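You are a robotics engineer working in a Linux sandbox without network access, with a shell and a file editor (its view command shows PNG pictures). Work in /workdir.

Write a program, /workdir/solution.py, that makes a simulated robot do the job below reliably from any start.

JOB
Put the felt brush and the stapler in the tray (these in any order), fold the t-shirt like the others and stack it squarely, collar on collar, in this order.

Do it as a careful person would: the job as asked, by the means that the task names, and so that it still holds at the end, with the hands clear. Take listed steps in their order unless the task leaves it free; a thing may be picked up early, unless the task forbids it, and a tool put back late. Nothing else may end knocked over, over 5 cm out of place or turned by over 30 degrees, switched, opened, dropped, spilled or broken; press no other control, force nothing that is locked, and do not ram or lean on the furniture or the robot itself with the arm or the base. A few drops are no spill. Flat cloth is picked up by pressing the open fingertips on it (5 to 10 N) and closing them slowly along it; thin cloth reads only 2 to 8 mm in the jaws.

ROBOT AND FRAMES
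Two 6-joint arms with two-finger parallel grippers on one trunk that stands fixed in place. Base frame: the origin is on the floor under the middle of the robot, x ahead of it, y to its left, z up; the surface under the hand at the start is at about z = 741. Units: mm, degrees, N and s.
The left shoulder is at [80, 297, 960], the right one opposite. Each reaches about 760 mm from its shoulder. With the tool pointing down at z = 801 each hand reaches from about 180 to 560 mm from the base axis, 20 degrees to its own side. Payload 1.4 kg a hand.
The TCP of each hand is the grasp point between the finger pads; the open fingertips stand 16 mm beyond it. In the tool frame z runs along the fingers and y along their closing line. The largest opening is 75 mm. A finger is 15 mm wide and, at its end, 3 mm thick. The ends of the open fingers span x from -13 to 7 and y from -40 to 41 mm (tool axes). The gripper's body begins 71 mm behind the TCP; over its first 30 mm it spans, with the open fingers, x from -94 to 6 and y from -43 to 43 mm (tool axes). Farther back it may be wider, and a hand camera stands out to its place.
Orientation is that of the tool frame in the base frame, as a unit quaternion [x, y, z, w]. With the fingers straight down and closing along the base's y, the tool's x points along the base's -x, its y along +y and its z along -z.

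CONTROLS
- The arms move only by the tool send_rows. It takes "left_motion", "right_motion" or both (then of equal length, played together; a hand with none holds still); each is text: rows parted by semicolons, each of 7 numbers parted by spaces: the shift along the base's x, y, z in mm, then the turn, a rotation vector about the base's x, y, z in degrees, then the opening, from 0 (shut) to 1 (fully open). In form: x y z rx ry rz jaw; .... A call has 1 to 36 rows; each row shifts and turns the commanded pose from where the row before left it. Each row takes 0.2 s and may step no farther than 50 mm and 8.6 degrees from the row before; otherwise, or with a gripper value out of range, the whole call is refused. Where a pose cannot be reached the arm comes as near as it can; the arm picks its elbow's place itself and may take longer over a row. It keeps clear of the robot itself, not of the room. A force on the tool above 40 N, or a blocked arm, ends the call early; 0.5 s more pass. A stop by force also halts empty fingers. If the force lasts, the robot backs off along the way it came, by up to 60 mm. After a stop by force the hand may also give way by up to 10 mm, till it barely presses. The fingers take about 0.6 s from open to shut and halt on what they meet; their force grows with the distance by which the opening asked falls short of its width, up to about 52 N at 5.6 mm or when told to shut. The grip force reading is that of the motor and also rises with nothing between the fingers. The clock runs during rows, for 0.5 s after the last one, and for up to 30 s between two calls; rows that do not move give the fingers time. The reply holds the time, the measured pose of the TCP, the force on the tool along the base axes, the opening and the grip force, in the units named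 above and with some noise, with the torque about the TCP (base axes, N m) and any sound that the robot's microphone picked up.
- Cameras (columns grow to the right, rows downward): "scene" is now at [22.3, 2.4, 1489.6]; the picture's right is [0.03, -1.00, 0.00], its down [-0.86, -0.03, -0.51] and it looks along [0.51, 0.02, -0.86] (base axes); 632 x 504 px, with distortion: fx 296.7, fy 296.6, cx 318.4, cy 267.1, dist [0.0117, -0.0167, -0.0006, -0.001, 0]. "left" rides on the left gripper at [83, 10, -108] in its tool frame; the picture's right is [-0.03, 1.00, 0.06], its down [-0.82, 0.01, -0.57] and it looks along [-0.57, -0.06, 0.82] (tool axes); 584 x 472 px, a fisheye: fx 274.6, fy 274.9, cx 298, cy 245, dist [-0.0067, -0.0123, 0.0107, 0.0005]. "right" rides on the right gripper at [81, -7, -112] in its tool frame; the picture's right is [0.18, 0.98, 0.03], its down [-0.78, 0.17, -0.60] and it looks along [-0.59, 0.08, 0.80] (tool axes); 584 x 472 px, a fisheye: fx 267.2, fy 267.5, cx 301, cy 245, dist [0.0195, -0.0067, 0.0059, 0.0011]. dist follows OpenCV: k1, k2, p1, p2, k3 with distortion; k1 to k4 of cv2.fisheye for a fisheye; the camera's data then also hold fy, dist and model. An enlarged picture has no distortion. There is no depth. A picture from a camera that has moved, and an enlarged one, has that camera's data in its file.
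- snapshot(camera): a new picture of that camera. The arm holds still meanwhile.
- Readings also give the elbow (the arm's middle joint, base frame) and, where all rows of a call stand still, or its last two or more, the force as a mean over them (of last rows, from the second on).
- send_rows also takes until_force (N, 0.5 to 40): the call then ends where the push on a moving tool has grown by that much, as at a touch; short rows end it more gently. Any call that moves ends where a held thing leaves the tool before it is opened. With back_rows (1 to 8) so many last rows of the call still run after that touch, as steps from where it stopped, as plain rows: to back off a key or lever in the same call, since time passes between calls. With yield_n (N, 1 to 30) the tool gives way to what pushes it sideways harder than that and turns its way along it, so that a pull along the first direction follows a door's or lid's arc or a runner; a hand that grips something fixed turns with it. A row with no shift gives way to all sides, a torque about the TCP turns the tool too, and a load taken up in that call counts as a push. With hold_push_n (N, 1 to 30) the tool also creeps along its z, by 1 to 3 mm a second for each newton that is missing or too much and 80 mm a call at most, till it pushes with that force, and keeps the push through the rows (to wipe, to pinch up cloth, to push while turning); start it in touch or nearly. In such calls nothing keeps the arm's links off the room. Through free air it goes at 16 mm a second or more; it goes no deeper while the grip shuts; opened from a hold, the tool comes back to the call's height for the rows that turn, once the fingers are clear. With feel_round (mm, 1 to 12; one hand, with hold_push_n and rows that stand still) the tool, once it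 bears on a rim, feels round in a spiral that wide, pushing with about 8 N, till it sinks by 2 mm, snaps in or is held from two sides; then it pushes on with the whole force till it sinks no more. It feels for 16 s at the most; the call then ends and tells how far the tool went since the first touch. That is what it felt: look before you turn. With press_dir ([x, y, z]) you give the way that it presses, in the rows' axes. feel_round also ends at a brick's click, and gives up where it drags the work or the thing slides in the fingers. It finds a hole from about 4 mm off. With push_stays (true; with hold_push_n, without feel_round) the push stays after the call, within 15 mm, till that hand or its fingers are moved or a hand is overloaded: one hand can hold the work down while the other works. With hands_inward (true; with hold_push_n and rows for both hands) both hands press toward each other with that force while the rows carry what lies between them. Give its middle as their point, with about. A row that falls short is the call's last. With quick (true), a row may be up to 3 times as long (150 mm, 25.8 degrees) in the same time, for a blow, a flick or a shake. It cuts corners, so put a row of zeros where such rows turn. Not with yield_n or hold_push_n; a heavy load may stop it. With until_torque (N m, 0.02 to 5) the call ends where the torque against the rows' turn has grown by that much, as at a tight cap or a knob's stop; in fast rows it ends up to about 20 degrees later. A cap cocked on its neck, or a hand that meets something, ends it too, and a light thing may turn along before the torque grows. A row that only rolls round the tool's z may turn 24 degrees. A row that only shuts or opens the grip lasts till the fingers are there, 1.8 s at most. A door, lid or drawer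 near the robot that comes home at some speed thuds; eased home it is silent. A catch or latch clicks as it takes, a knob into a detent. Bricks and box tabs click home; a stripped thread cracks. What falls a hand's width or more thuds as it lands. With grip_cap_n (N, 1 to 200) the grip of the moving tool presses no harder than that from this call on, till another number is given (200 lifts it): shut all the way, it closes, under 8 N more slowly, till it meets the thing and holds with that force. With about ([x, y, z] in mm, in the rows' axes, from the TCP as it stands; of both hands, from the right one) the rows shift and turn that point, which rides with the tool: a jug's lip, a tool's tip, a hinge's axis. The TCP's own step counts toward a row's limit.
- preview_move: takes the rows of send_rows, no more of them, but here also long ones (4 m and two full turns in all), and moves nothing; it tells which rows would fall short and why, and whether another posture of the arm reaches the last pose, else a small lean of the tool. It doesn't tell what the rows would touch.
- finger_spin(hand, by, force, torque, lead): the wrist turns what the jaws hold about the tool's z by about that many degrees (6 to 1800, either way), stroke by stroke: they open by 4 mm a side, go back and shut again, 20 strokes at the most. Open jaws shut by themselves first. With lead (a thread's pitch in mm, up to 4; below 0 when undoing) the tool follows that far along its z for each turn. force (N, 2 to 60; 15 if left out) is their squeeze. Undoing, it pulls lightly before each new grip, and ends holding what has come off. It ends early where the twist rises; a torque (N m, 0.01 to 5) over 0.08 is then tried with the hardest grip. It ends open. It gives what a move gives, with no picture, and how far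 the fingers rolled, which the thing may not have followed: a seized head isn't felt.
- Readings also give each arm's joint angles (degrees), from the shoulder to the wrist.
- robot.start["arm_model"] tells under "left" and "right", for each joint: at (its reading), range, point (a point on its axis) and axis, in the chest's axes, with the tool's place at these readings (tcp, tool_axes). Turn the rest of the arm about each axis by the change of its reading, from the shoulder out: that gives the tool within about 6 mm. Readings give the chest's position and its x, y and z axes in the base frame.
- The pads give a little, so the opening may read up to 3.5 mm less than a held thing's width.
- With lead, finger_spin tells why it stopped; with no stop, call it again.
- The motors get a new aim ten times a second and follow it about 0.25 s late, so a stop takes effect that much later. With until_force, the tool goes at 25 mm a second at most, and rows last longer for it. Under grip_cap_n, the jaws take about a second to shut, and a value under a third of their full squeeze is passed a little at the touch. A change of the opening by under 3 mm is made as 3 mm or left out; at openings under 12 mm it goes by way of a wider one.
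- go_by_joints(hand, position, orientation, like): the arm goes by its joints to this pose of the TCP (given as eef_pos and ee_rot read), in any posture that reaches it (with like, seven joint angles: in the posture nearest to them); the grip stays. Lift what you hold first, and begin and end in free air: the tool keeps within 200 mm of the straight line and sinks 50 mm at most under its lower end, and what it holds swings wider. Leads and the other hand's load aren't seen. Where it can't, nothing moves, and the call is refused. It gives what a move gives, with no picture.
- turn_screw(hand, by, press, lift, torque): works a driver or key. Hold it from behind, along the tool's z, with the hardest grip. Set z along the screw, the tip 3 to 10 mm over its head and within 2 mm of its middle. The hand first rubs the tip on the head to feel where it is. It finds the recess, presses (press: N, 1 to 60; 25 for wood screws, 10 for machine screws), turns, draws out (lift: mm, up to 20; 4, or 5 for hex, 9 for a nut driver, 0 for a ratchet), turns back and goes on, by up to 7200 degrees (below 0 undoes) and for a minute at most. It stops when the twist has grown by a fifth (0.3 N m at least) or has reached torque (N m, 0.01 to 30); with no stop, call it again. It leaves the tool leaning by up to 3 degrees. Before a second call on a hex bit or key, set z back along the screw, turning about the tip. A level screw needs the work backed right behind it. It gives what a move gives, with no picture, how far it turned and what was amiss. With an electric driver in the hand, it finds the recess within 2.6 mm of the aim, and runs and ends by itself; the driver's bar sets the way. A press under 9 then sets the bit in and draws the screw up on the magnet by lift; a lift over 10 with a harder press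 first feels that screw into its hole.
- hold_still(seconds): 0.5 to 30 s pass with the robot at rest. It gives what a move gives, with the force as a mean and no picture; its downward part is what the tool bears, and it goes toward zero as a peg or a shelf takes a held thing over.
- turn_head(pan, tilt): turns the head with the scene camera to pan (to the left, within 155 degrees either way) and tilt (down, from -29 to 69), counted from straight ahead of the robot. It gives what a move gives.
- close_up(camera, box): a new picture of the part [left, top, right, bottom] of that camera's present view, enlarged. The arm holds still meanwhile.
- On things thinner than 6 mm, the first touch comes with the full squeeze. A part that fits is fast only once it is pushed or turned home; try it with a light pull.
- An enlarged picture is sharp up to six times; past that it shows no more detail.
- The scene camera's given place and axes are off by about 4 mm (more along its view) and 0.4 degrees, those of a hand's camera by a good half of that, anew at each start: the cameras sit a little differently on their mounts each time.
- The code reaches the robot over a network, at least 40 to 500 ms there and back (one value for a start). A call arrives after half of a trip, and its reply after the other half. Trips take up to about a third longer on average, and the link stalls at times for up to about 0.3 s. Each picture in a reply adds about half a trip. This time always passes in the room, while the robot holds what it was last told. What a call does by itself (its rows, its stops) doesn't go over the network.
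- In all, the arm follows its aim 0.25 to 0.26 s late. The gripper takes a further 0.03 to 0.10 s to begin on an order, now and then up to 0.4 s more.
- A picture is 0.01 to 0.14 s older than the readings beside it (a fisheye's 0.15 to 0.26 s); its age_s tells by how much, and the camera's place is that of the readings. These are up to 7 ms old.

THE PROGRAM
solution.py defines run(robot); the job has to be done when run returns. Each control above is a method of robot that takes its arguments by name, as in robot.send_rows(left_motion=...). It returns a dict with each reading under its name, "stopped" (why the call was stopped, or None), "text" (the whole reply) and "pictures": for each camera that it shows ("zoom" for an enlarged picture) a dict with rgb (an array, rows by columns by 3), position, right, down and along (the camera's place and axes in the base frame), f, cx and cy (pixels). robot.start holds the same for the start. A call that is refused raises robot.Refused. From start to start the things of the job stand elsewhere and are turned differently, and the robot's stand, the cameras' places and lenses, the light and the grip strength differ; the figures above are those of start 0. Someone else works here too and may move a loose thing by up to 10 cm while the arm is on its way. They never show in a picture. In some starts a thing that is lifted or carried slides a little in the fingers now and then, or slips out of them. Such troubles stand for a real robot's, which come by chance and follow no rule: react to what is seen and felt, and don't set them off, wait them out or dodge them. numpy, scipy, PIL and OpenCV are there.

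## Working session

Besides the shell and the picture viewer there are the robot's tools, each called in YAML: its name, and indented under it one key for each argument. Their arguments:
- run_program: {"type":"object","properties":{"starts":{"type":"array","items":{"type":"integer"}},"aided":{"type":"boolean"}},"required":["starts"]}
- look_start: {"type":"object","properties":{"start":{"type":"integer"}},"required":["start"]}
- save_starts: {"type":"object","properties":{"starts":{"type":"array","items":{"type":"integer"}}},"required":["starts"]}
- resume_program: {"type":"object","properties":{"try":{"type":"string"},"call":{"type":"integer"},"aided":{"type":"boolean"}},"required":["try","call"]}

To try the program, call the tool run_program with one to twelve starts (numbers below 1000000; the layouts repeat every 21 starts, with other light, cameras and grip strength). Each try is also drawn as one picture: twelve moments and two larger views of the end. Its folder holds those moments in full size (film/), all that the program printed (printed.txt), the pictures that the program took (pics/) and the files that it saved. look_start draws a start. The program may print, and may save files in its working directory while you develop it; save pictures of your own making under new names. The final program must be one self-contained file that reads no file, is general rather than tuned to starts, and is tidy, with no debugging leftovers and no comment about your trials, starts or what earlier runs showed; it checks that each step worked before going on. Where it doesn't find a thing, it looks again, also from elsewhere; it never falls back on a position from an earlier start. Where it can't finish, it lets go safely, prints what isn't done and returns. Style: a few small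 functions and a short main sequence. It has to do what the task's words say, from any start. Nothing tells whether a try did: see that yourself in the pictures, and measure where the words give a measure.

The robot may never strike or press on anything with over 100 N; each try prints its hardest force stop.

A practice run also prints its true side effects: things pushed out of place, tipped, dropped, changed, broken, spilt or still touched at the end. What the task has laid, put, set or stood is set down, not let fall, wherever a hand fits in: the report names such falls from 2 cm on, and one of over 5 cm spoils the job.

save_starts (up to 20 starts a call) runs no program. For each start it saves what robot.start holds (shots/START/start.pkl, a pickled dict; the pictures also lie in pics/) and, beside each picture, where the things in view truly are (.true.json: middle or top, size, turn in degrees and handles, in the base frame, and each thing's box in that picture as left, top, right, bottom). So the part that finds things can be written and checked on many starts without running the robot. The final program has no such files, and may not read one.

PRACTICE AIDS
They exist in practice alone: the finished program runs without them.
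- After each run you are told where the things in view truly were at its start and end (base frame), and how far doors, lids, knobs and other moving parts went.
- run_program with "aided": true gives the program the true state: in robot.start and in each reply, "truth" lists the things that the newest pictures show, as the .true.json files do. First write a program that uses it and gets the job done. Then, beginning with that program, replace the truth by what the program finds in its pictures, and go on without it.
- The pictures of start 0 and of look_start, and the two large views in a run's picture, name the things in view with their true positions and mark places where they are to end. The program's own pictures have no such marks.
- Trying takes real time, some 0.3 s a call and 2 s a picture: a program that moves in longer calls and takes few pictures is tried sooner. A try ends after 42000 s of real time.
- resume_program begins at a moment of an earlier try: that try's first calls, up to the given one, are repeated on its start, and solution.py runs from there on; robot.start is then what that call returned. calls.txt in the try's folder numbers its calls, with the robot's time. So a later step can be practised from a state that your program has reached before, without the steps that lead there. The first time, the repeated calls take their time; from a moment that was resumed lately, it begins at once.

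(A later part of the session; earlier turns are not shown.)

```bash
cd /workdir && cat build.sh && ls src dev tmp runs | head -150 && cat src/5_shirt.py
```

```text
#!/bin/bash
# build.sh [stage]  (no argument: final; "all": whole job with logging)
cd /workdir
if [ -z "$1" ]; then cat src/*.py > solution.py
elif [ "$1" = all ]; then cat src/*.py dev/wrap.py > solution.py
else cat src/*.py dev/s_$1.py dev/wrap.py > solution.py; fi
python3 -m py_compile solution.py && wc -l solution.py
dev:
arms.py
dbg.py
e1.py
e2.py
e3.py
e4.py
exp.py
fake.py
s_cal.py
s_curl.py
s_dry.py
s_height.py
s_level.py
s_near.py
s_probe.py
s_probe2.py
s_taut.py
s_things.py
s_touch.py
see.py
smoke.py
wrap.py

runs:
002_start1
004_start1
005_start1
005_start10
005_start16
005_start3
006_start0
006_start10
006_start14
006_start16
006_start24
006_start3
006_start31
006_start37
006_start45
006_start52
006_start58
007_start1
007_start10
007_start14
007_start16
007_start24
007_start3
007_start31
007_start37
007_start45
007_start52
007_start73
008_start0
008_start1
008_start10
008_start13
008_start15
008_start2
008_start24
008_start3
008_start4
008_start45
008_start6
009_start0
009_start1
009_start3
009_start8
010_start10
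010_start11
010_start12
010_start14
010_start17
010_start19
010_start2
010_start4
010_start5
010_start6
010_start7
010_start9
011_start10
011_start13
011_start15
011_start17
011_start2
011_start20
011_start5
011_start7
012_start1
012_start2
013_start1
013_start2
014_start105
014_start107
014_start108
014_start110
014_start112
014_start113
014_start115
014_start119
014_start120
014_start122
014_start123
014_start125
015_start126
015_start133
015_start134
015_start147
015_start154
015_start155
015_start168
015_start175
015_start176
016_start129
016_start22
016_start29
016_start30
016_start33
016_start35
016_start39
016_start43
016_start54
016_start66
016_start75
016_start87
017_start189
017_start191
017_start198
017_start207
017_start217
017_start218
017_start221
017_start227
017_start234
017_start235
017_start243
017_start251
018_start227
019_start227
020_start227
021_start189
021_start191
021_start198
021_start217
021_start218
021_start227
021_start243
021_start274
021_start286
021_start299


# ---------------------------------------------------------------- the shirt
SLANT = 62.0  # heading of shirt and pile for the last fold, at which the hands stand side by side
CROSS_FOLD = 240.0  # from the hem
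SIDE_FOLD = 104.0  # from the middle
TAUT = 13.0  # each hand draws outward by this, or the edge between them sags into a pleat


def hover(arms, z, spots, opening, outlines):
    """Take the hands over their (place, orientation) and see by the cloth how far off they are; gives the spots levelled."""
    arms.error, levelled = {}, {}
    if not arms.travel({hand: (at(xy, z), rot) for hand, (xy, rot) in spots.items()}, opening):
        raise Stuck("the hands do not get to the shirt")
    for hand, (xy, rot) in spots.items():
        error = hand_error(arms.robot.snapshot(camera=hand)["pictures"][hand], arms.reading(hand), outlines)
        arms.error[hand] = local(columns(0, 0, heading(xy - BASE[hand])), error)
        axis = np.cross(rot.apply([0, 1, 0]), UP)
        levelled[hand] = xy, Rot.from_rotvec(-axis * (error[3:] @ axis), degrees=True) * rot
    return levelled


def pinch(arms, z, spots, opening, least):
    """Spread the fingertips on the cloth, press and close them; where they hold too few layers, press harder."""
    hands = list(spots)
    arms.move({hand: [(at(xy, z + 28), rot), (at(xy, z), rot)] for hand, (xy, rot) in spots.items()}, 15)
    for wider, force, demand in ((0, 7, 1), (6, 10, 1), (12, 10, 0.55)):
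        arms.grip(hands, opening + wider)
        arms.press(hands, force, z - 25)
        arms.grip(hands, 0, hold_push_n=force, press_dir=[0, 0, -1])
        hands = [hand for hand in hands if arms.width(hand) < demand * least[hand]]
        if not hands:
            return arms.shift({hand: 45 * UP for hand in spots}, 2)
    raise Stuck("the fingers get no hold of the shirt")


def untwisted(hand, tip, yaw, lean, roll):
    """The nearest orientation within easy reach; a roll round the fold disturbs the cloth less than a lean along it."""
    twist, extra = combinations(np.arange(-10, 46, 2), np.arange(-36, 37, 2)).T
    trials = tool(yaw, lean + twist, roll + extra)
    return trials[int(np.argmax(np.minimum(clearance(hand, tip, trials, 0), 13) - 0.1 * np.hypot(twist, 0.6 * extra)))]


def carry_shirt(arms, paths, step):
    """Take each hand through its (place, yaw, lean, roll) and let the cloth come to rest."""
    paths = {hand: [(p, untwisted(hand, p - arms.drift(hand, p), *angles)) for p, *angles in path] for hand, path in paths.items()}
    if not arms.move(paths, step) or min(arms.width(hand) for hand in SIDE) < 0.8:
        raise Stuck("the shirt could not be carried to its place")
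    arms.rest(1.5)


def let_go(arms, sweep):
    """Open the fingers as they sweep on, so that they lay the pinched ridge over flat."""
    for opening, part in ((20, 0.25), (42, 0.75)):
        arms.opening = {hand: opening for hand in SIDE}
        arms.move({hand: [(arms.tip(hand) + part * sweep, arms.rot(hand))] for hand in SIDE}, 12)
    for hand in ("right", "left"):
        arms.move({hand: [(arms.tip(hand) + 45 * UP - arms.rot(hand).apply([0, 0, 20]), arms.rot(hand))]})
        arms.park([hand])
    arms.error = {}


def fold_in_half(arms, scene, tray, hem):
    """Lift the shirt across its middle and lay it down slanted, beside the tray, with its lower half underneath."""
    across = {hand: 148.0 * side for hand, side in SIDE.items()}
    start, end = at(placed(hem, CROSS_FOLD, 0), hem[2]), np.array([402.0, -190.0, SLANT])
    end[1] += max(local(end, tray.corners())[0].max() + 15, 0) / np.sin(np.radians(SLANT))
    yaw = {hand: max(start[2] - 90, heading(placed(start, 0, v) - BASE[hand]) - 100) for hand, v in across.items()}
    spots = {hand: (placed(start, 0, v), tool(yaw[hand])) for hand, v in across.items()}
    mask = cloth_mask(top_view(scene.cam, scene.z + 4), scene.table) & shirt_area(hem)
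    spots = hover(arms, scene.z + 32, spots, 16, [outline(mask, scene.z + 4)])
    pinch(arms, scene.z + 3, spots, 48, {"left": 2.6, "right": 2.6})
    ahead = at(placed(end, 295, 0), SLANT)
    lifting = [(start + (ahead - start) * part, 315, part, 45) for part in np.linspace(0, 1, 6)]
    laying = [(at(placed(end, u, 0), SLANT), height, 1, roll)
              for u, height, roll in ((302, 240, 45), (170, 100, 35), (80, 34, 24), (26, 12, 14))]
    for line in (lifting, laying):
        carry_shirt(arms, {hand: [(at(placed(pose, 0, v + TAUT * SIDE[hand]), scene.z + height), yaw[hand] + (SLANT - 90 - yaw[hand]) * part, 0, roll)
                                  for pose, height, part, roll in line] for hand, v in across.items()}, 28)
    let_go(arms, at(-38 * toward(SLANT), 5))
    return at(placed(end, 95, 0), SLANT)


def find_half(scene, rough):
    """The print's pose on the halved shirt, the shirt's mask, and how far it extends below and above the print."""
    def locate(view):
        chest = find_print(scene.close_up(rough, 190)[0], scene.z + 14, scene.table, rough)
        if chest is None:
            return None
        u, v = local(chest, GRID)
        mask = blobs(cloth_mask(top_view(view[0], scene.z + 8), scene.table) & (abs(u - 45) < 165) & (abs(v) < 290), 0)[0]
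        return chest, mask, np.percentile(u[mask & (abs(abs(v) - 80) < 30)], [0.5, 99.5])

    return scene.find("the halved shirt", locate)


def folding_misfit(room, poses):
    """How badly these poses of the pile suit the last fold: stretched far, the right arm would twist the hanging cloth."""
    x, _, angle = np.moveaxis(poses, -1, 0)
    stretch = norm(placed(poses, -100, 70) - BASE["right"])
    excess = [385 - x, x - 445, 3 * (58 - angle), 3 * (angle - 80), 18 - pile_room(room, poses), 0.25 * (stretch - 520)]
    return 2 * (np.maximum(excess, 0) ** 2).sum(0)


def fold_onto_pile(arms, scene, half, pile):
    """Lift the halved shirt along one side fold; lay its other side on the pile, and the rest back over it."""
    chest, mask, (near, far) = half
    along, lean = {"right": near + 20, "left": near + 178}, {"right": 29, "left": -5}
    goal = at(placed(pile, 4 - (near + far) / 2, -6), pile[2])
    layers = [outline(grown(drawn(placed(pile, *PILE[PILE[:, 2] == z, :2].T)), -7), scene.z + z) for z in np.unique(PILE[:, 2])]
    hover(arms, scene.z + PILE_TOP + 72, {hand: (placed(goal, u, 45), tool(goal[2], lean[hand], -20)) for hand, u in along.items()}, 60, layers)
    error_over_pile = arms.error
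    spots = {hand: (placed(chest, u, SIDE_FOLD), tool(chest[2], lean[hand])) for hand, u in along.items()}
    spots = hover(arms, scene.z + 37, spots, 60, [outline(mask, scene.z + z) for z in (4, 12)])
    pinch(arms, scene.z + 5, spots, 60, {"left": 4.7, "right": 2.5})
    arms.error = error_over_pile
    lifting = [(chest, 40, 110, 10), (chest, 30, 360, 45), (goal, 80, 345, 55)]
    laying = [(goal, -128, 191, 42), (goal, -88, 198, 40), (goal, -36, 153, 28), (goal, 45, 72, 20), (goal, 94, 30, 20)]
    for line in (lifting, laying):
        carry_shirt(arms, {hand: [(at(placed(pose, u - 2 * SIDE[hand], v), scene.z + PILE_TOP + height - 3 * SIDE[hand]),
                                   pose[2], lean[hand], -roll) for pose, v, height, roll in line] for hand, u in along.items()}, 26)
    let_go(arms, at(30 * toward(pile[2] + 90), 18))


def fetch_pile(arms, scene, pile, half):
    def locate(view):
        return find_pile(*view, grown(half[1], 6), pile.pose)

    pile.pose = scene.find("the pile", locate)
    room = distance(half[1])
    if pile.slide(arms, scene, lambda poses: folding_misfit(room, poses), locate, room, care=0.05) > 3000:
        raise Stuck("the pile could not be brought into the reach of both hands")


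def return_pile(arms, scene, pile, shirt):
    """A new shirt changes the pile's outline, so the pile is followed by the change from where it now appears."""
    known = pile.pose
    seen = scene.find("the pile", lambda view: find_pile(*view, shirt, known, STACK))

    def locate(view):
        stack = find_pile(*view, shirt, pile.pose, STACK)
        return None if stack is None else at(placed(stack, *local(seen, known)), stack[2] + known[2] - seen[2])

    pile.slide(arms, scene, pile.displacement, locate, distance(shirt), care=0.25)
    if norm(pile.pose[:2] - pile.home[:2]) > 45 or abs(pile.pose[2] - pile.home[2]) > 25:
        raise Stuck("the pile could not be brought back to its place")


def fold_and_stack(arms, scene):
    tray, hem, stack = scene.find("the tray, the shirt and its pile", find_layout)
    half = find_half(scene, fold_in_half(arms, scene, tray, hem))
    pile, shirt = Pile(stack.pose, scene.z), half[1]
    try:
        fetch_pile(arms, scene, pile, half)
        fold_onto_pile(arms, scene, half, pile.pose)
        shirt = np.zeros_like(shirt)
    finally:
        arms.retire(scene.z)
        return_pile(arms, scene, pile, shirt)


def run(robot):
    arms, scene = Arms(robot), Scene(robot)
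    undone = ["putting the brush in the tray", "putting the stapler in the tray", "folding and stacking the t-shirt"]
    try:
        arms.park()
        touch_table(arms, scene)
        pile = scene.find("the tray, the shirt and its pile", find_layout)[2]
        for name in ("the brush", "the stapler"):
            put_in_tray(arms, scene, name, pile)
            undone.pop(0)
        fold_and_stack(arms, scene)
    except (Stuck, robot.Refused) as reason:
        print("Not done: %s (%s)." % ("; ".join(undone), reason))
        arms.retire(scene.z)
```

```bash
cd /workdir && cat src/1_arms.py && cat dev/s_curl.py
```

```text
"""Put the brush and the stapler in the tray, fold the t-shirt and stack it on its pile.

The shirt lies face up, so every fold goes underneath: it is lifted along the fold line and laid
down again. The last fold takes both hands and is made on the pile, which is therefore slid into
their common reach and afterwards back to its place.
"""
import re
from collections import namedtuple

import cv2
import numpy as np
from scipy import ndimage, optimize
from scipy.spatial.transform import Rotation as Rot


class Stuck(Exception):
    """A step cannot be finished."""


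# ---------------------------------------------------------------- geometry
UP = np.array([0.0, 0.0, 1.0])


def wrap(angle, period=360.0):
    return (angle + period / 2) % period - period / 2


def heading(v):
    return np.degrees(np.arctan2(v[..., 1], v[..., 0]))


def toward(angle):
    return np.stack([np.cos(np.radians(angle)), np.sin(np.radians(angle))], -1)


def norm(v):
    return np.linalg.norm(v, axis=-1)


def columns(*values):
    return np.stack(np.broadcast_arrays(*values), -1).astype(float)


def combinations(*ranges):
    return columns(*np.meshgrid(*ranges, indexing="ij")).reshape(-1, len(ranges))


def at(xy, z):
    return columns(np.asarray(xy)[..., 0], np.asarray(xy)[..., 1], z)


def placed(pose, u, v):
    """The point u ahead and v to the left of a pose (x, y, heading) on the table."""
    return pose[..., :2] + columns(u) * toward(pose[..., 2]) + columns(v) * toward(pose[..., 2] + 90)


def local(pose, points):
    d = points[..., :2] - pose[:2]
    return d @ toward(pose[2]), d @ toward(pose[2] + 90)


class Box(namedtuple("Box", "pose length width top coloured", defaults=[None])):
    """A thing on the table; coloured holds the corners of its brown or red part."""

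    def corners(self):
        return placed(self.pose, np.array([1, 1, -1, -1]) * self.length / 2, np.array([1, -1, -1, 1]) * self.width / 2)

    def gap(self, points):
        u, v = local(self.pose, points)
        return np.max([abs(u) - self.length / 2, abs(v) - self.width / 2, points[..., 2] - self.top], 0)

    def covers(self, point):
        return self.gap(at(point, 0)) < 0


# ---------------------------------------------------------------- arms
SIDE = {"left": 1, "right": -1}
BASE = {hand: np.array([60.0, 300.0 * side]) for hand, side in SIDE.items()}
PLATE = Box(np.array([40.0, 0, 0]), 220, 810, 895)
FULL = 75.0


def tool(yaw, lean=0.0, roll=0.0):
    """Fingers down and closing across the heading yaw; their tips lean that way and roll to its left."""
    return Rot.from_euler("yxz", columns(180.0 - np.asarray(lean), roll, yaw), degrees=True)


def hand_points(tip, rot, points):
    return tip[..., None, :] + (np.asarray(points) - [0, 0, 16]) @ np.swapaxes(rot.as_matrix(), -1, -2)


def hand_gap(tip, rot, opening, boxes):
    """Least room between the boxes and the fingers, the gripper's body or its camera."""
    edges = [(7, 3, 16), (-13, 3, 16), (7, 11, 0), (-29, 11, 0), (7, 19, -16), (-45, 19, -16), (7, 36, -48), (-92, 36, -42)]
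    parts = np.array([(x, side * (opening / 2 + y), z, 0) for x, flare, z in edges for y in (0, flare) for side in (1, -1)]
                     + [(7, 0, -55, 0), (83, 0, -108, 24), (-44, 0, -120, 45)])
    points = hand_points(tip, rot, parts[:, :3])
    return np.min([box.gap(points) - parts[:, 3] for box in boxes], (0, -1))


def joint_margin(hand, tip, rot):
    """Degrees left to the nearest joint limit with the fingertips at this pose; below zero out of reach."""
    x, y, z = np.moveaxis(rot.as_matrix(), -1, 0)
    wrist = tip - 182.4 * z - 44.0 * x - at(BASE[hand], 960)
    out = at(toward(heading(wrist)), 0)
    pitch = np.arctan2((z * out).sum(-1), -z[..., 2])
    normal = columns(np.cos(pitch)) * out + columns(np.sin(pitch)) * UP
    r, h = norm(wrist[..., :2]) - 20.0 - 74.0 * np.sin(pitch), wrist[..., 2] + 74.0 * np.cos(pitch)
    bend = np.arccos(np.clip((r * r + h * h - 264.0 ** 2 - 252.2 ** 2) / (2 * 264.0 * 252.2), -1, 1))
    shoulder = np.arctan2(r, h) - np.arctan2(252.2 * np.sin(bend), 264.0 + 252.2 * np.cos(bend))
    shoulder, elbow, pitch, swing, roll = np.degrees([
        shoulder, bend + 0.24, pitch, np.arcsin(np.cross(out, z)[..., 2].clip(-1, 1)),
        np.arctan2((y * normal).sum(-1), -(x * normal).sum(-1))])
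    return np.min([118 - shoulder, 175 - elbow, elbow - 30, 88 - abs(180 - pitch - shoulder - elbow),
                   88 - abs(swing), 118 - abs(roll)], 0)


def clearance(hand, tip, rot, opening):
    """How well the arm takes a pose: the degrees left in its joints or the mm left to the robot's plate."""
    balls = np.array([(68, 0, -113, 45), (-52, 0, -122, 52)] + [(x, side * (opening / 2 + 19), z, radius) for side in (1, -1)
                                                                for x, z, radius in ((-75, -58, 31), (5, -35, 23))])
    return np.minimum(joint_margin(hand, tip, rot), (PLATE.gap(hand_points(tip, rot, balls[:, :3])) - balls[:, 3]).min(-1))


def reaches(hand, tip, rot):
    return clearance(hand, tip, rot, FULL) > 7


def leaned(hand, tip, rot, opening, margin):
    """The orientation near rot, leaning out or in, with which the fingertips get to their place with that clearance."""
    angles = np.arange(-69, 91, 1.5)
    axis = at(toward(heading(tip[:2] - BASE[hand]) - 90), 0)
    trials = Rot.from_rotvec(np.outer(angles, axis), degrees=True) * rot
    return trials[int(np.argmax(np.minimum(clearance(hand, tip, trials, opening), margin) - 0.1 * abs(angles)))]


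def spread(paths, openings, step, margin):
    """Closely spaced poses, equally many for each hand, along their paths of (place, orientation)."""
    poses = {hand: [] for hand in paths}
    for legs in zip(*[zip(path, path[1:]) for path in paths.values()]):
        changes = [(q - p, (s * r.inv()).as_rotvec()) for (p, r), (q, s) in legs]
        count = int(max(max(norm(shift) / step, norm(turn) / 0.11) for shift, turn in changes)) + 1
        for hand, ((p, r), _), (shift, turn) in zip(paths, legs, changes):
            poses[hand] += [(p + shift * part, leaned(hand, p + shift * part, Rot.from_rotvec(turn * part) * r, openings[hand], margin))
                            for part in np.arange(1, count + 1) / count]
    return poses


def steps_through(tip, rot, poses):
    """The shifts and turns of the TCP that lead from a pose of the fingertips through the others."""
    steps, tcp = [], tip - rot.apply([0, 0, 16])
    for p, r in poses:
        turn = (r * rot.inv()).as_rotvec(degrees=True)
        turn *= 8.5 / max(norm(turn), 8.5)
        rot = Rot.from_rotvec(turn, degrees=True) * rot
        shift = p - rot.apply([0, 0, 16]) - tcp
        shift *= 49.5 / max(norm(shift), 49.5)
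        tcp = tcp + shift
        steps.append([*shift, *turn])
    return steps


class Arms:
    """Both arms: their latest readings and their moves.

    Places are those of the fingertips. A hand's error tells how far outward and round its arm's base they truly lie
    from where they are read; it holds only near the posture in which it was seen.
    """

    def __init__(self, robot):
        self.robot, self.state = robot, dict(robot.start)
        self.opening, self.error = {hand: FULL for hand in SIDE}, {}

    def rot(self, hand):
        return Rot.from_quat(self.state[hand + "_ee_rot"])

    def reading(self, hand):
        return self.state[hand + "_eef_pos"] + self.rot(hand).apply([0, 0, 16])

    def drift(self, hand, place):
        return at(placed(columns(0, 0, heading(place[:2] - BASE[hand])), *self.error.get(hand, (0, 0))), 0)

    def tip(self, hand):
        return self.reading(hand) + self.drift(hand, self.reading(hand))

    def width(self, hand):
        return self.state[hand + "_width"]

    def send(self, steps, **options):
        """Play each hand's steps; gives the number of those left over after a stop or a row that fell short."""
        count = len(next(iter(steps.values())))
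        for first in range(0, count, 36):
            rows = {hand + "_motion": ";".join(" ".join("%.3f" % v for v in [*step, self.opening[hand] / FULL])
                                               for step in steps[hand][first:first + 36]) for hand in steps}
            self.state.update(self.robot.send_rows(**rows, **options))
            if self.state["stopped"] or "short by" in self.state["text"]:
                row = re.search(r"row (\d+)", self.state["text"])
                return count - first - (int(row.group(1)) if row else 0)
        return 0

    def move(self, paths, step=30.0, margin=5.0):
        """Pass each hand's (place, orientation) pairs together, starting in free air; tells whether all arrived."""
        poses = spread({hand: [(self.reading(hand), self.rot(hand))] + [(p - self.drift(hand, p), r) for p, r in path]
                        for hand, path in paths.items()}, self.opening, step, margin)
        for _ in range(6):
            left_over = self.send({hand: steps_through(self.reading(hand), self.rot(hand), poses[hand]) for hand in paths})
            astray = self.state["stopped"] or any(norm(self.reading(hand) - poses[hand][::-1][left_over % len(poses[hand])][0]) > 50 for hand in paths)
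            if astray or not left_over:
                return not astray
            poses = {hand: poses[hand][-left_over:] for hand in paths}
        return False

    def shift(self, shifts, count=3):
        """A plain shift, also out of a touch, where the command lies beyond the readings."""
        self.send({hand: [[*np.divide(d, count), 0, 0, 0]] * count for hand, d in shifts.items()})

    def grip(self, hands, opening, count=1, **options):
        self.opening.update({hand: min(opening, FULL) for hand in hands})
        self.send({hand: [[0] * 6] * count for hand in hands}, **options)

    def rest(self, seconds):
        self.state.update(self.robot.hold_still(seconds=seconds))

    def press(self, hands, force, lowest):
        """Creep down till the fingertips rest on something; tells whether they did above the lowest height."""
        for _ in range(8):
            before = {hand: self.tip(hand)[2] for hand in hands}
            if min(before.values()) < lowest:
                break
            self.send({hand: [[0] * 6] * 3 for hand in hands}, hold_push_n=force, press_dir=[0, 0, -1])
            if all(before[hand] - self.tip(hand)[2] < 2 and self.state[hand + "_force"][2] > 0.6 * force for hand in hands):
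                return True
        return False

    def travel(self, goals, opening):
        """Take empty hands to their (place, orientation), passing high above the table."""
        paths = {}
        for hand, (p, r) in goals.items():
            self.opening[hand] = opening
            middle = (self.tip(hand) + p)[:2] / 2 - BASE[hand]
            paths[hand] = [(at(self.tip(hand), max(self.tip(hand)[2], 880)), self.rot(hand)),
                           (at(BASE[hand] + max(norm(middle), 280) * toward(heading(middle)), 925), tool(heading(middle))),
                           (at(p, max(p[2], 870)), r), (p, r)]
        return self.move(paths, 42)

    def park(self, hands=("right", "left")):
        """Take the hands out of the camera's view."""
        goals = {hand: (np.array([170.0, 560 * SIDE[hand], 945]), tool(60 * SIDE[hand])) for hand in hands}
        for group in [hands] + [[hand] for hand in hands] * 2:
            away = {hand: goals[hand] for hand in group if norm(self.tip(hand) - goals[hand][0]) > 40}
            if away:
                self.travel(away, 45)

    def retire(self, z):
        """Set down whatever the hands still hold over the table at height z, let go and take them away."""
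        hands = [hand for hand in SIDE if self.opening[hand] == 0]
        if hands:
            self.move({hand: [(at(self.tip(hand), min(self.tip(hand)[2], z + 100)), self.rot(hand))] for hand in hands}, 15)
            self.press(hands, 3, z)
            self.grip(hands, max(map(self.width, hands)) + 20, 2)
        self.park()



def fold_onto_pile(arms, scene, half, pile):
    chest, mask, (near, far) = half
    along, lean = {"right": near + 20, "left": near + 178}, {"right": 29, "left": -5}
    goal = at(placed(pile, 8 - (near + far) / 2, -6), pile[2])
    layers = [outline(grown(drawn(placed(pile, *PILE[PILE[:, 2] == z, :2].T)), -7), scene.z + z) for z in np.unique(PILE[:, 2])]
    hover(arms, scene.z + PILE_TOP + 72, {hand: (placed(goal, u, 45), tool(goal[2], lean[hand], -20)) for hand, u in along.items()}, 60, layers)
    error_over_pile = arms.error
    spots = {hand: (placed(chest, u, SIDE_FOLD), tool(chest[2], lean[hand])) for hand, u in along.items()}
    spots = hover(arms, scene.z + 37, spots, 60, [outline(mask, scene.z + z) for z in (4, 12)])
    pinch(arms, scene.z + 5, spots, 60, {"left": 4.7, "right": 2.5})
    arms.error = error_over_pile
    top = scene.z + PILE_TOP

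    def go(name, line, tilt=0, taut=0, rest=0):
        paths = {hand: [(at(placed(pose, u + du + (taut - 2) * SIDE[hand], v), top + height + (tilt - 3) * SIDE[hand]), pose[2], lean[hand], -roll)
                        for pose, du, v, height, roll in line] for hand, u in along.items()}
        paths = {hand: [(p, untwisted(hand, p - arms.drift(hand, p), *angles)) for p, *angles in path] for hand, path in paths.items()}
        arms.move(paths, 26)
        if rest: arms.rest(rest)
        print('SHOT', name); arms.robot.snapshot(camera='right')

    go('low', [(chest, 0, 40, 110, 10)])
    go('hang', [(chest, 0, 30, 360, 45), (goal, 0, 80, 345, 55)], rest=1)
    go('turn', [(goal, 0, -128, 191, 42)])
    go('back', [(goal, 0, -88, 198, 40), (goal, 0, -36, 153, 28)])
    go('laid', [(goal, 0, 45, 72, 20), (goal, 0, 94, 30, 20)])
    print('SHOT first'); scene.close_up(pile, 200)
    go('hang2', [(goal, 0, 20, 140, 28), (goal, 0, 0, 250, 42), (goal, -35, 80, 345, 55)], rest=0.5)
    go('tilt', [(goal, -35, 80, 345, 55)], tilt=20)
    go('taut', [(goal, -35, 80, 345, 55)], taut=12)
    go('turn2', [(goal, 0, -128, 191, 42)], taut=8)
    go('laid2', [(goal, 0, -88, 198, 40), (goal, 0, -36, 153, 28), (goal, 0, 45, 72, 20), (goal, 0, 94, 30, 20)], taut=8)
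    let_go(arms, at(30 * toward(pile[2] + 90), 18))
    print('SHOT second'); scene.close_up(pile, 200)
    arms.error = error_over_pile
    hold, stroke = tool(pile[2], -22, -10), tool(pile[2], 22, -15)
    arms.travel({'left': (at(placed(pile, 62, -32), top + 50), hold), 'right': (at(placed(pile, -25, -36), top + 60), stroke)}, 60)
    arms.move({'left': [(at(placed(pile, 62, -32), top + 16), hold)], 'right': [(at(placed(pile, -25, -36), top + 24), stroke)]}, 15)
    arms.move({'right': [(at(placed(pile, -125, -42), top + 20), stroke), (at(placed(pile, -150, -42), top + 45), stroke)]}, 15)
    arms.shift({'left': 70 * UP, 'right': 50 * UP})
    arms.error = {}
    arms.park()
    print('SHOT stroked'); scene.close_up(pile, 200)


def return_pile(*a): pass
```

```bash
cd /workdir && cat src/2_see.py
```

```text
# ---------------------------------------------------------------- pictures
CELL = 2.0
GRID = columns(*np.meshgrid(np.arange(960, 90, -CELL), np.arange(830, -680, -CELL), indexing="ij"))


def project(cam, points):
    d = points - cam["position"]
    x, y, z = d @ cam["right"], d @ cam["down"], d @ cam["along"]
    k = cam.get("dist")
    if cam.get("model") == "fisheye":
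        angle = np.arctan2(np.hypot(x, y), z)
        scale = angle * np.polyval([*k[::-1], 1], angle ** 2) / (np.hypot(x, y) + 1e-9)
    else:
        scale = (1 if k is None else np.polyval([k[4], k[1], k[0], 1], (x * x + y * y) / z ** 2)) / z
    return columns(cam["cx"] + cam["f"] * x * scale, cam["cy"] + cam.get("fy", cam["f"]) * y * scale)


def top_view(cam, z):
    """The picture as seen from straight above on GRID, true for what lies at height z."""
    uv = project(cam, at(GRID, z)).astype(np.float32)
    return cv2.remap(cv2.GaussianBlur(np.float32(cam["rgb"]), (0, 0), 0.7), uv[..., 0], uv[..., 1], cv2.INTER_LINEAR) + 2


def cast(cam, points, z):
    """Where points show in the top view for height z."""
    eye = np.array(cam["position"])
    return eye[:2] + (points[:, :2] - eye[:2]) * (z - eye[2]) / (points[:, 2:] - eye[2])


def lookup(image, points):
    cells = np.round((GRID[0, 0] - points[..., :2]) / CELL).astype(int).clip(0, np.array(GRID.shape[:2]) - 1)
    return image[cells[..., 0], cells[..., 1]]


def drawn(polygon, convex=True):
    cells = np.round((GRID[0, 0] - polygon)[:, ::-1] / CELL).astype(np.int32)
    return cv2.fillPoly(np.zeros(GRID.shape[:2], np.uint8), [cv2.convexHull(cells) if convex else cells], 1) > 0


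def distance(mask):
    return cv2.distanceTransform(np.uint8(~mask), cv2.DIST_L2, 5).clip(0, 1000) * CELL


def grown(mask, mm):
    return distance(mask) <= mm if mm > 0 else distance(~mask) > -mm


def blobs(mask, least, most=np.inf):
    """The connected parts of a mask whose area (mm2) is in this range, largest first."""
    count, labels, stats, _ = cv2.connectedComponentsWithStats(np.uint8(mask))
    return [labels == i for i in sorted(range(1, count), key=lambda i: -stats[i, 4]) if least <= stats[i, 4] * CELL ** 2 <= most]


def table_colour(view):
    middle = view[(abs(GRID - [480, 100]) < [290, 480]).all(-1) & (view.sum(-1) > 20)]
    return np.median(middle[middle[:, 2] >= np.percentile(middle[:, 2], 75)], 0)


def cloth_mask(view, table):
    """Where the blue-green cloth is, with its print filled in."""
    soft = cv2.GaussianBlur(view, (0, 0), 1.0) / table
    teal, light = np.log((0.7 * soft[..., 1] + 0.3 * soft[..., 2]) / soft[..., 0]), (view / table).mean(-1)
    level = max(np.percentile(teal[light > 0.08], 98), 0.3)
    core = grown(grown((teal > 0.55 * level) & (light > 0.05) & (light < 0.75), -4), 4)
    mask = core | (grown(core, 5) & (light < 0.65) & (teal > 0.3 * level))
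    return ndimage.binary_fill_holes(grown(grown(mask, 3), -3))


def warm_mask(view, table, least):
    """Where something brown or red is."""
    soft = cv2.GaussianBlur(view, (0, 0), 0.8) / table + 0.04
    return grown(grown(np.log(soft[..., 0] / soft[..., 1:].min(-1)) > least, -4), 4)


def block(u, v, z, bevel=0.0):
    """The corners of a block that spans these ranges, with its upright edges cut off."""
    inward = np.array([bevel, -bevel])
    return np.vstack([combinations(u + inward, v, z), combinations(u, v + inward, z)])


def posed(points, fit, z):
    return at(placed(fit, *(points[:, :2] * fit[3:]).T), z + points[:, 2])


def fit_solid(cam, z, parts, angles, give):
    """Misfit and (x, y, heading, stretch along, stretch across) of a solid, from its convex parts' (mask, points)."""
    ways = toward(np.arange(0, 360, 10)).T
    seen = [(GRID[mask] @ ways).max(0) for mask, _ in parts]

    def misfit(x):
        shown = [cast(cam, posed(points, x, z), z) for _, points in parts]
        clear = [(PLATE.gap(at(cast(cam, at(s, z), PLATE.top), 0)) > 6)[(s @ ways).argmax(0)] for s in shown]
        excess = [(s @ ways).max(0) - reach for s, reach in zip(shown, seen)]
        return np.hstack([np.where(c, e, np.minimum(e, 0)) for c, e in zip(clear, excess)] + [(x[3:] - 1) / give])

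    leeway = np.array([200, 200, 25, 0.1, 0.1])
    fits = [optimize.least_squares(misfit, first, loss="soft_l1", f_scale=2.0, max_nfev=30,
                                   x_scale=[1, 1, 1, 0.01, 0.01], bounds=(first - leeway, first + leeway))
            for first in columns(*GRID[parts[0][0]].mean(0), angles, 1, 1)]
    best = min(fits, key=lambda fit: fit.cost)
    return best.cost, best.x


def long_axis(mask):
    return heading(np.linalg.eigh(np.cov(GRID[mask].T))[1][:, 1])


# ---------------------------------------------------------------- the things
TRAY = block([-108, 108], [-72, 72], [0, 28], 2)
BRUSH = block([-60, 60], [-19, 19], [16, 33], 4)
STAPLER_BASE = block([-73, 73], [-18, 18], [0, 7], 7)
STAPLER_ARM = np.array([(u, side * v, z) for side in (1.0, -1.0)
                        for u, v, z in ((-68, 14, 30), (-68, 9, 41), (0, 18, 39), (10, 15, 54), (66, 13, 55), (66, 13, 45))])
PACKET = (244.0, 215.0)
PILE_TOP = 42.0
PILE = np.vstack([block([-120, 120], [-107, 107], [27, 36], 14), block([-110, 130], [-102, 112], [6, 15], 14)])
STACK = np.vstack([PILE, block([-120, 120], [-107, 107], [46, 60], 14)])
SHIRT = np.array([(0, 182), (292, 184), (277, 219), (386, 275), (452, 167), (500, 58), (484, 0)], float)
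SHIRT = np.vstack([SHIRT, SHIRT[-2::-1] * [1, -1]])
PRINT = (338.5, 81.0, 134.0)


def find_tray(cam, z, table):
    warm = ndimage.binary_fill_holes(warm_mask(top_view(cam, z), table, 0.16))
    for core in blobs(grown(warm, -42), 3000, 20000):
        if (abs(GRID[core].mean(0) - [420, -50]) < [260, 520]).all():
            outline = cv2.boxPoints(cv2.minAreaRect(np.float32(GRID[grown(core, 45)])))
            _, fit = fit_solid(cam, z, [(warm & drawn(outline), TRAY)], [long_axis(core)], 0.03)
            return Box(at(fit, wrap(fit[2], 180)), 216 * fit[3], 144 * fit[4], z + 30)
    return None


def loose_things(cam, z, table, tray):
    """Masks of the small brown or red things outside the tray, the reddest last."""
    view = top_view(cam, z)
    in_tray = drawn(cast(cam, np.vstack([at(tray.corners(), z), at(tray.corners(), z + 45)]), z))
    beyond = warm_mask(view, table, 0.14) & ~in_tray
    found = [mask for mask in blobs(warm_mask(view, table, 0.35) & ~grown(in_tray, 2), 2200, 12000)
             if (abs(GRID[mask].mean(0) - [580, 80]) < [350, 650]).all() and beyond[grown(mask, 22) & ~grown(mask, 12)].mean() < 0.45]
    return sorted(found, key=lambda mask: np.median(view[mask][:, 0] / view[mask][:, 1]) * mask.sum() ** 0.5)


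def coloured_part(view, table, rough):
    colour = np.median(view[grown(rough, -4)], 0) / table + 0.04
    parts = blobs(warm_mask(view, table, 0.55 * np.log(colour[0] / colour[1:].min())) & grown(rough, 8), 1500)
    return parts[0] if parts else rough


def fit_brush(cam, z, table, rough):
    mask = coloured_part(top_view(cam, z), table, rough)
    _, fit = fit_solid(cam, z, [(mask, BRUSH)], [long_axis(mask)], 0.03)
    return Box(fit[:3], 120 * fit[3], 39, z + 35, posed(BRUSH, fit, z))


def fit_stapler(cam, z, table, rough):
    """The stapler, standing or lying on either side."""
    view = top_view(cam, z)
    arm, shade = coloured_part(view, table, rough), cv2.GaussianBlur(view, (0, 0), 0.6) / table
    whole = arm | (grown(grown((shade.max(-1) < 0.48) & (shade[..., 1] < 1.2 * shade[..., 0]), -2), 2) & grown(arm, 70))
    whole &= blobs(whole | grown(arm, 16), 0)[0]
    fits = []
    for tilt in (0, 1, -1):
        top, base = (Rot.from_euler("x", 90 * tilt, degrees=True).apply(part) + [0, 24 * tilt, 18 * abs(tilt)] for part in (STAPLER_ARM, STAPLER_BASE))
        cost, fit = fit_solid(cam, z, [(arm, top), (whole, np.vstack([top, base]))], long_axis(arm) + np.array([0, 180]), 0.02)
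        doubt = 1.5 if tilt else max(whole.sum() / arm.sum() - 1, 1)
        fits.append((cost * doubt, Box(fit[:3], 150 * fit[3], 50 if tilt else 38, z + (37 if tilt else 54) * fit[3], posed(top, fit, z))))
    return min(fits, key=lambda fit: fit[0])[1]


def find_shirt(cam, z, table):
    """Pose of the middle of the hem of the spread shirt; turned-over parts do not disturb the fit."""
    masks = blobs(cloth_mask(top_view(cam, z + 4), table), 120000)
    if not masks or not grown(masks[0], -125).any():
        return None
    off = np.minimum(distance(masks[0]) + distance(~masks[0]), 12)
    u, v = np.vstack([np.linspace(a, b, int(norm(b - a) / 12), endpoint=False) for a, b in zip(SHIRT, np.roll(SHIRT, 1, 0))]).T
    middle = at(GRID[grown(masks[0], -125)].mean(0), 0)
    for span in (np.array([70, 50, 24]), np.array([6, 6, 2.4])):
        trials = middle + span * combinations(*[np.linspace(-1, 1, 21)] * 3)
        misfit = lookup(off, placed(trials[:, None], u - 250, v)).mean(1)
        middle = trials[misfit.argmin()]
    return at(placed(middle, -250, 0), middle[2]) if misfit.min() < 8 else None


def shirt_area(hem):
    return grown(drawn(placed(hem, *SHIRT.T), convex=False), 10)


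def find_pile(cam, z, table, shirt, rough, solid=PILE):
    """Pose of the pile's top shirt, near the rough one; shirt masks the loose shirt."""
    for mask in blobs(grown(grown(cloth_mask(top_view(cam, z), table) & ~shirt, -10), 10), 35000):
        if norm(GRID[mask].mean(0) - rough[:2]) < 270:
            return fit_solid(cam, z, [(mask, solid)], rough[2] + np.array([-15, 15]), 0.002)[1][:3]
    return None


def find_print(cam, z, table, rough):
    """Pose of the middle of the print on the shirt's chest."""
    view = top_view(cam, z)
    near = grown(cloth_mask(view, table), -14) & (norm(GRID - rough[:2]) < 140)
    red = cv2.GaussianBlur(view[..., 0], (0, 0), 0.7)[near]
    if len(red) < 3000:
        return None
    middle, size, angle = cv2.minAreaRect(np.float32(GRID[near][red >= np.percentile(red, [50, 99.3]).mean()]))
    return at(middle, rough[2] + wrap(angle - rough[2], 90)) if norm(np.sort(size) - PRINT[1:]) < 25 else None


def find_fingertips(cam, z, table, tip, rot):
    """Where the shut fingertips that stand on the bare table are in the picture."""
    way = toward(heading(tip[:2] - cast(cam, (tip - rot.apply([0, 0, 40]))[None], z)[0]))
    dark = blobs(((top_view(cam, z) / table).mean(-1) < 0.55) & (norm(GRID - tip[:2]) < 36), 150)
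    if not dark:
        return None
    points = GRID[dark[0]]
    return project(cam, at(points[points @ way > (points @ way).max() - 5].mean(0), z))


def outline(mask, z):
    cells = max(cv2.findContours(np.uint8(mask), cv2.RETR_EXTERNAL, cv2.CHAIN_APPROX_NONE)[0], key=len)[::4, 0]
    return at(GRID[cells[:, 1], cells[:, 0]], z)


def hand_error(cam, tip, outlines):
    """Shift and turn of the fingertips off their readings, by where their camera sees the cloth with these outlines."""
    view, table = np.float32(cam["rgb"]) + 2, table_colour(top_view(cam, outlines[0][0, 2]))
    cloth = cloth_mask(view, table)
    bare = grown(grown((view / table).mean(-1) > 0.55, -10), 10) & ~cloth & ~warm_mask(view, table, 0.2)
    evidence, usual = np.float32(cloth) - bare, np.array([13, 13, 5, 4, 4, 3])

    def misfit(error):
        turn, shown = Rot.from_rotvec(-error[3:], degrees=True), np.zeros(cloth.shape, np.uint8)
        for points in outlines:
            cv2.fillPoly(shown, [np.int32(16 * project(cam, tip + turn.apply(points - tip - error[:3])))], 1, shift=4)
        return 100 * norm(error / usual) ** 2 - np.vdot(evidence, shown)

    error = np.zeros(6)
    for steps in (usual, -usual / 2):
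        options = {"initial_simplex": error + steps * np.eye(7, 6), "xatol": 0.2, "fatol": 10}
        error = optimize.minimize(misfit, error, method="Nelder-Mead", options=options).x
    return error


def corrected(cam, error):
    axes = np.array([cam["right"], cam["down"], cam["along"]])
    right, down, along = Rot.from_rotvec(error[3:], degrees=True).as_matrix() @ axes
    return dict(cam, position=cam["position"] + error[:3] @ axes, right=right, down=down, along=along)


class Scene:
    """The scene camera. A view is a picture together with the table's height and colour."""

    def __init__(self, robot):
        self.robot, self.z, self.error, self.head = robot, 741.0, np.zeros(6), None

    def look(self, head=(0, 62)):
        if head != self.head:
            self.head = head
            self.robot.turn_head(pan=head[0], tilt=head[1])
        self.cam = corrected(self.robot.snapshot(camera="scene")["pictures"]["scene"], self.error)
        self.table = table_colour(top_view(self.cam, self.z))
        return self.cam, self.z, self.table

    def close_up(self, middle, radius):
        uv = project(self.cam, at(middle[:2] + radius * toward(np.arange(0, 360, 45)), self.z + 20))
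        uv = uv.clip(0, np.array(self.cam["rgb"].shape[1::-1]) - 1)
        reply = self.robot.close_up(camera="scene", box=[int(v) for v in (*uv.min(0), *uv.max(0))])
        return corrected(reply["pictures"]["zoom"], self.error), self.z, self.table

    def find(self, name, finder):
        for head in ((0, 62), (12, 56), (-12, 66)):
            found = finder(self.look(head))
            if found is not None:
                return found
        raise Stuck("cannot make out " + name)

    def boxes(self, *things):
        return [Box(np.zeros(3), 4000, 4000, self.z), *things]


def find_layout(view):
    tray, hem = find_tray(*view), find_shirt(*view)
    pile = None if hem is None else find_pile(*view, shirt_area(hem), [420, 470, 0])
    return None if tray is None or pile is None else (tray, hem, Box(pile, *PACKET, view[1] + PILE_TOP + 3))


def touch_table(arms, scene):
    """Feel the table's height, and correct the camera's data by where it sees the fingertips."""
    tray, hem, pile = scene.find("the tray, the shirt and its pile", find_layout)
    bare = distance((top_view(scene.cam, scene.z) / scene.table).min(-1) < 0.68)
    bare *= (GRID[..., 0] > 290) & (GRID[..., 1] > tray.pose[1]) & (GRID[..., 1] < pile.pose[1])
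    heights, sightings = [], []
    for hand, side in SIDE.items():
        room = bare * (norm(GRID - BASE[hand]) < 460) * (side * local(hem, GRID)[1] > 0)
        spot = GRID[np.unravel_index(room.argmax(), room.shape)]
        arms.travel({hand: (at(spot, scene.z + 18), tool(0, 0, -22 * side))}, 0)
        if not arms.press([hand], 3, scene.z - 30):
            raise Stuck("the fingers do not find the table")
        tip, view = arms.tip(hand), scene.close_up(spot, 110)
        heights.append(tip[2] - 1.5)
        pixel = find_fingertips(view[0], heights[-1], view[2], tip, arms.rot(hand))
        if pixel is not None:
            sightings.append((view[0], tip, pixel))
        arms.shift({hand: 70 * UP})
        arms.park([hand])

    def misfit(error):
        return np.hstack([(project(corrected(cam, error), tip) - pixel) * norm(tip - cam["position"]) / cam["f"] / 3.0
                          for cam, tip, pixel in sightings] + [error / [4, 4, 6, 0.4, 0.4, 0.4]])

    scene.z, scene.error = np.mean(heights), optimize.least_squares(misfit, scene.error).x
```

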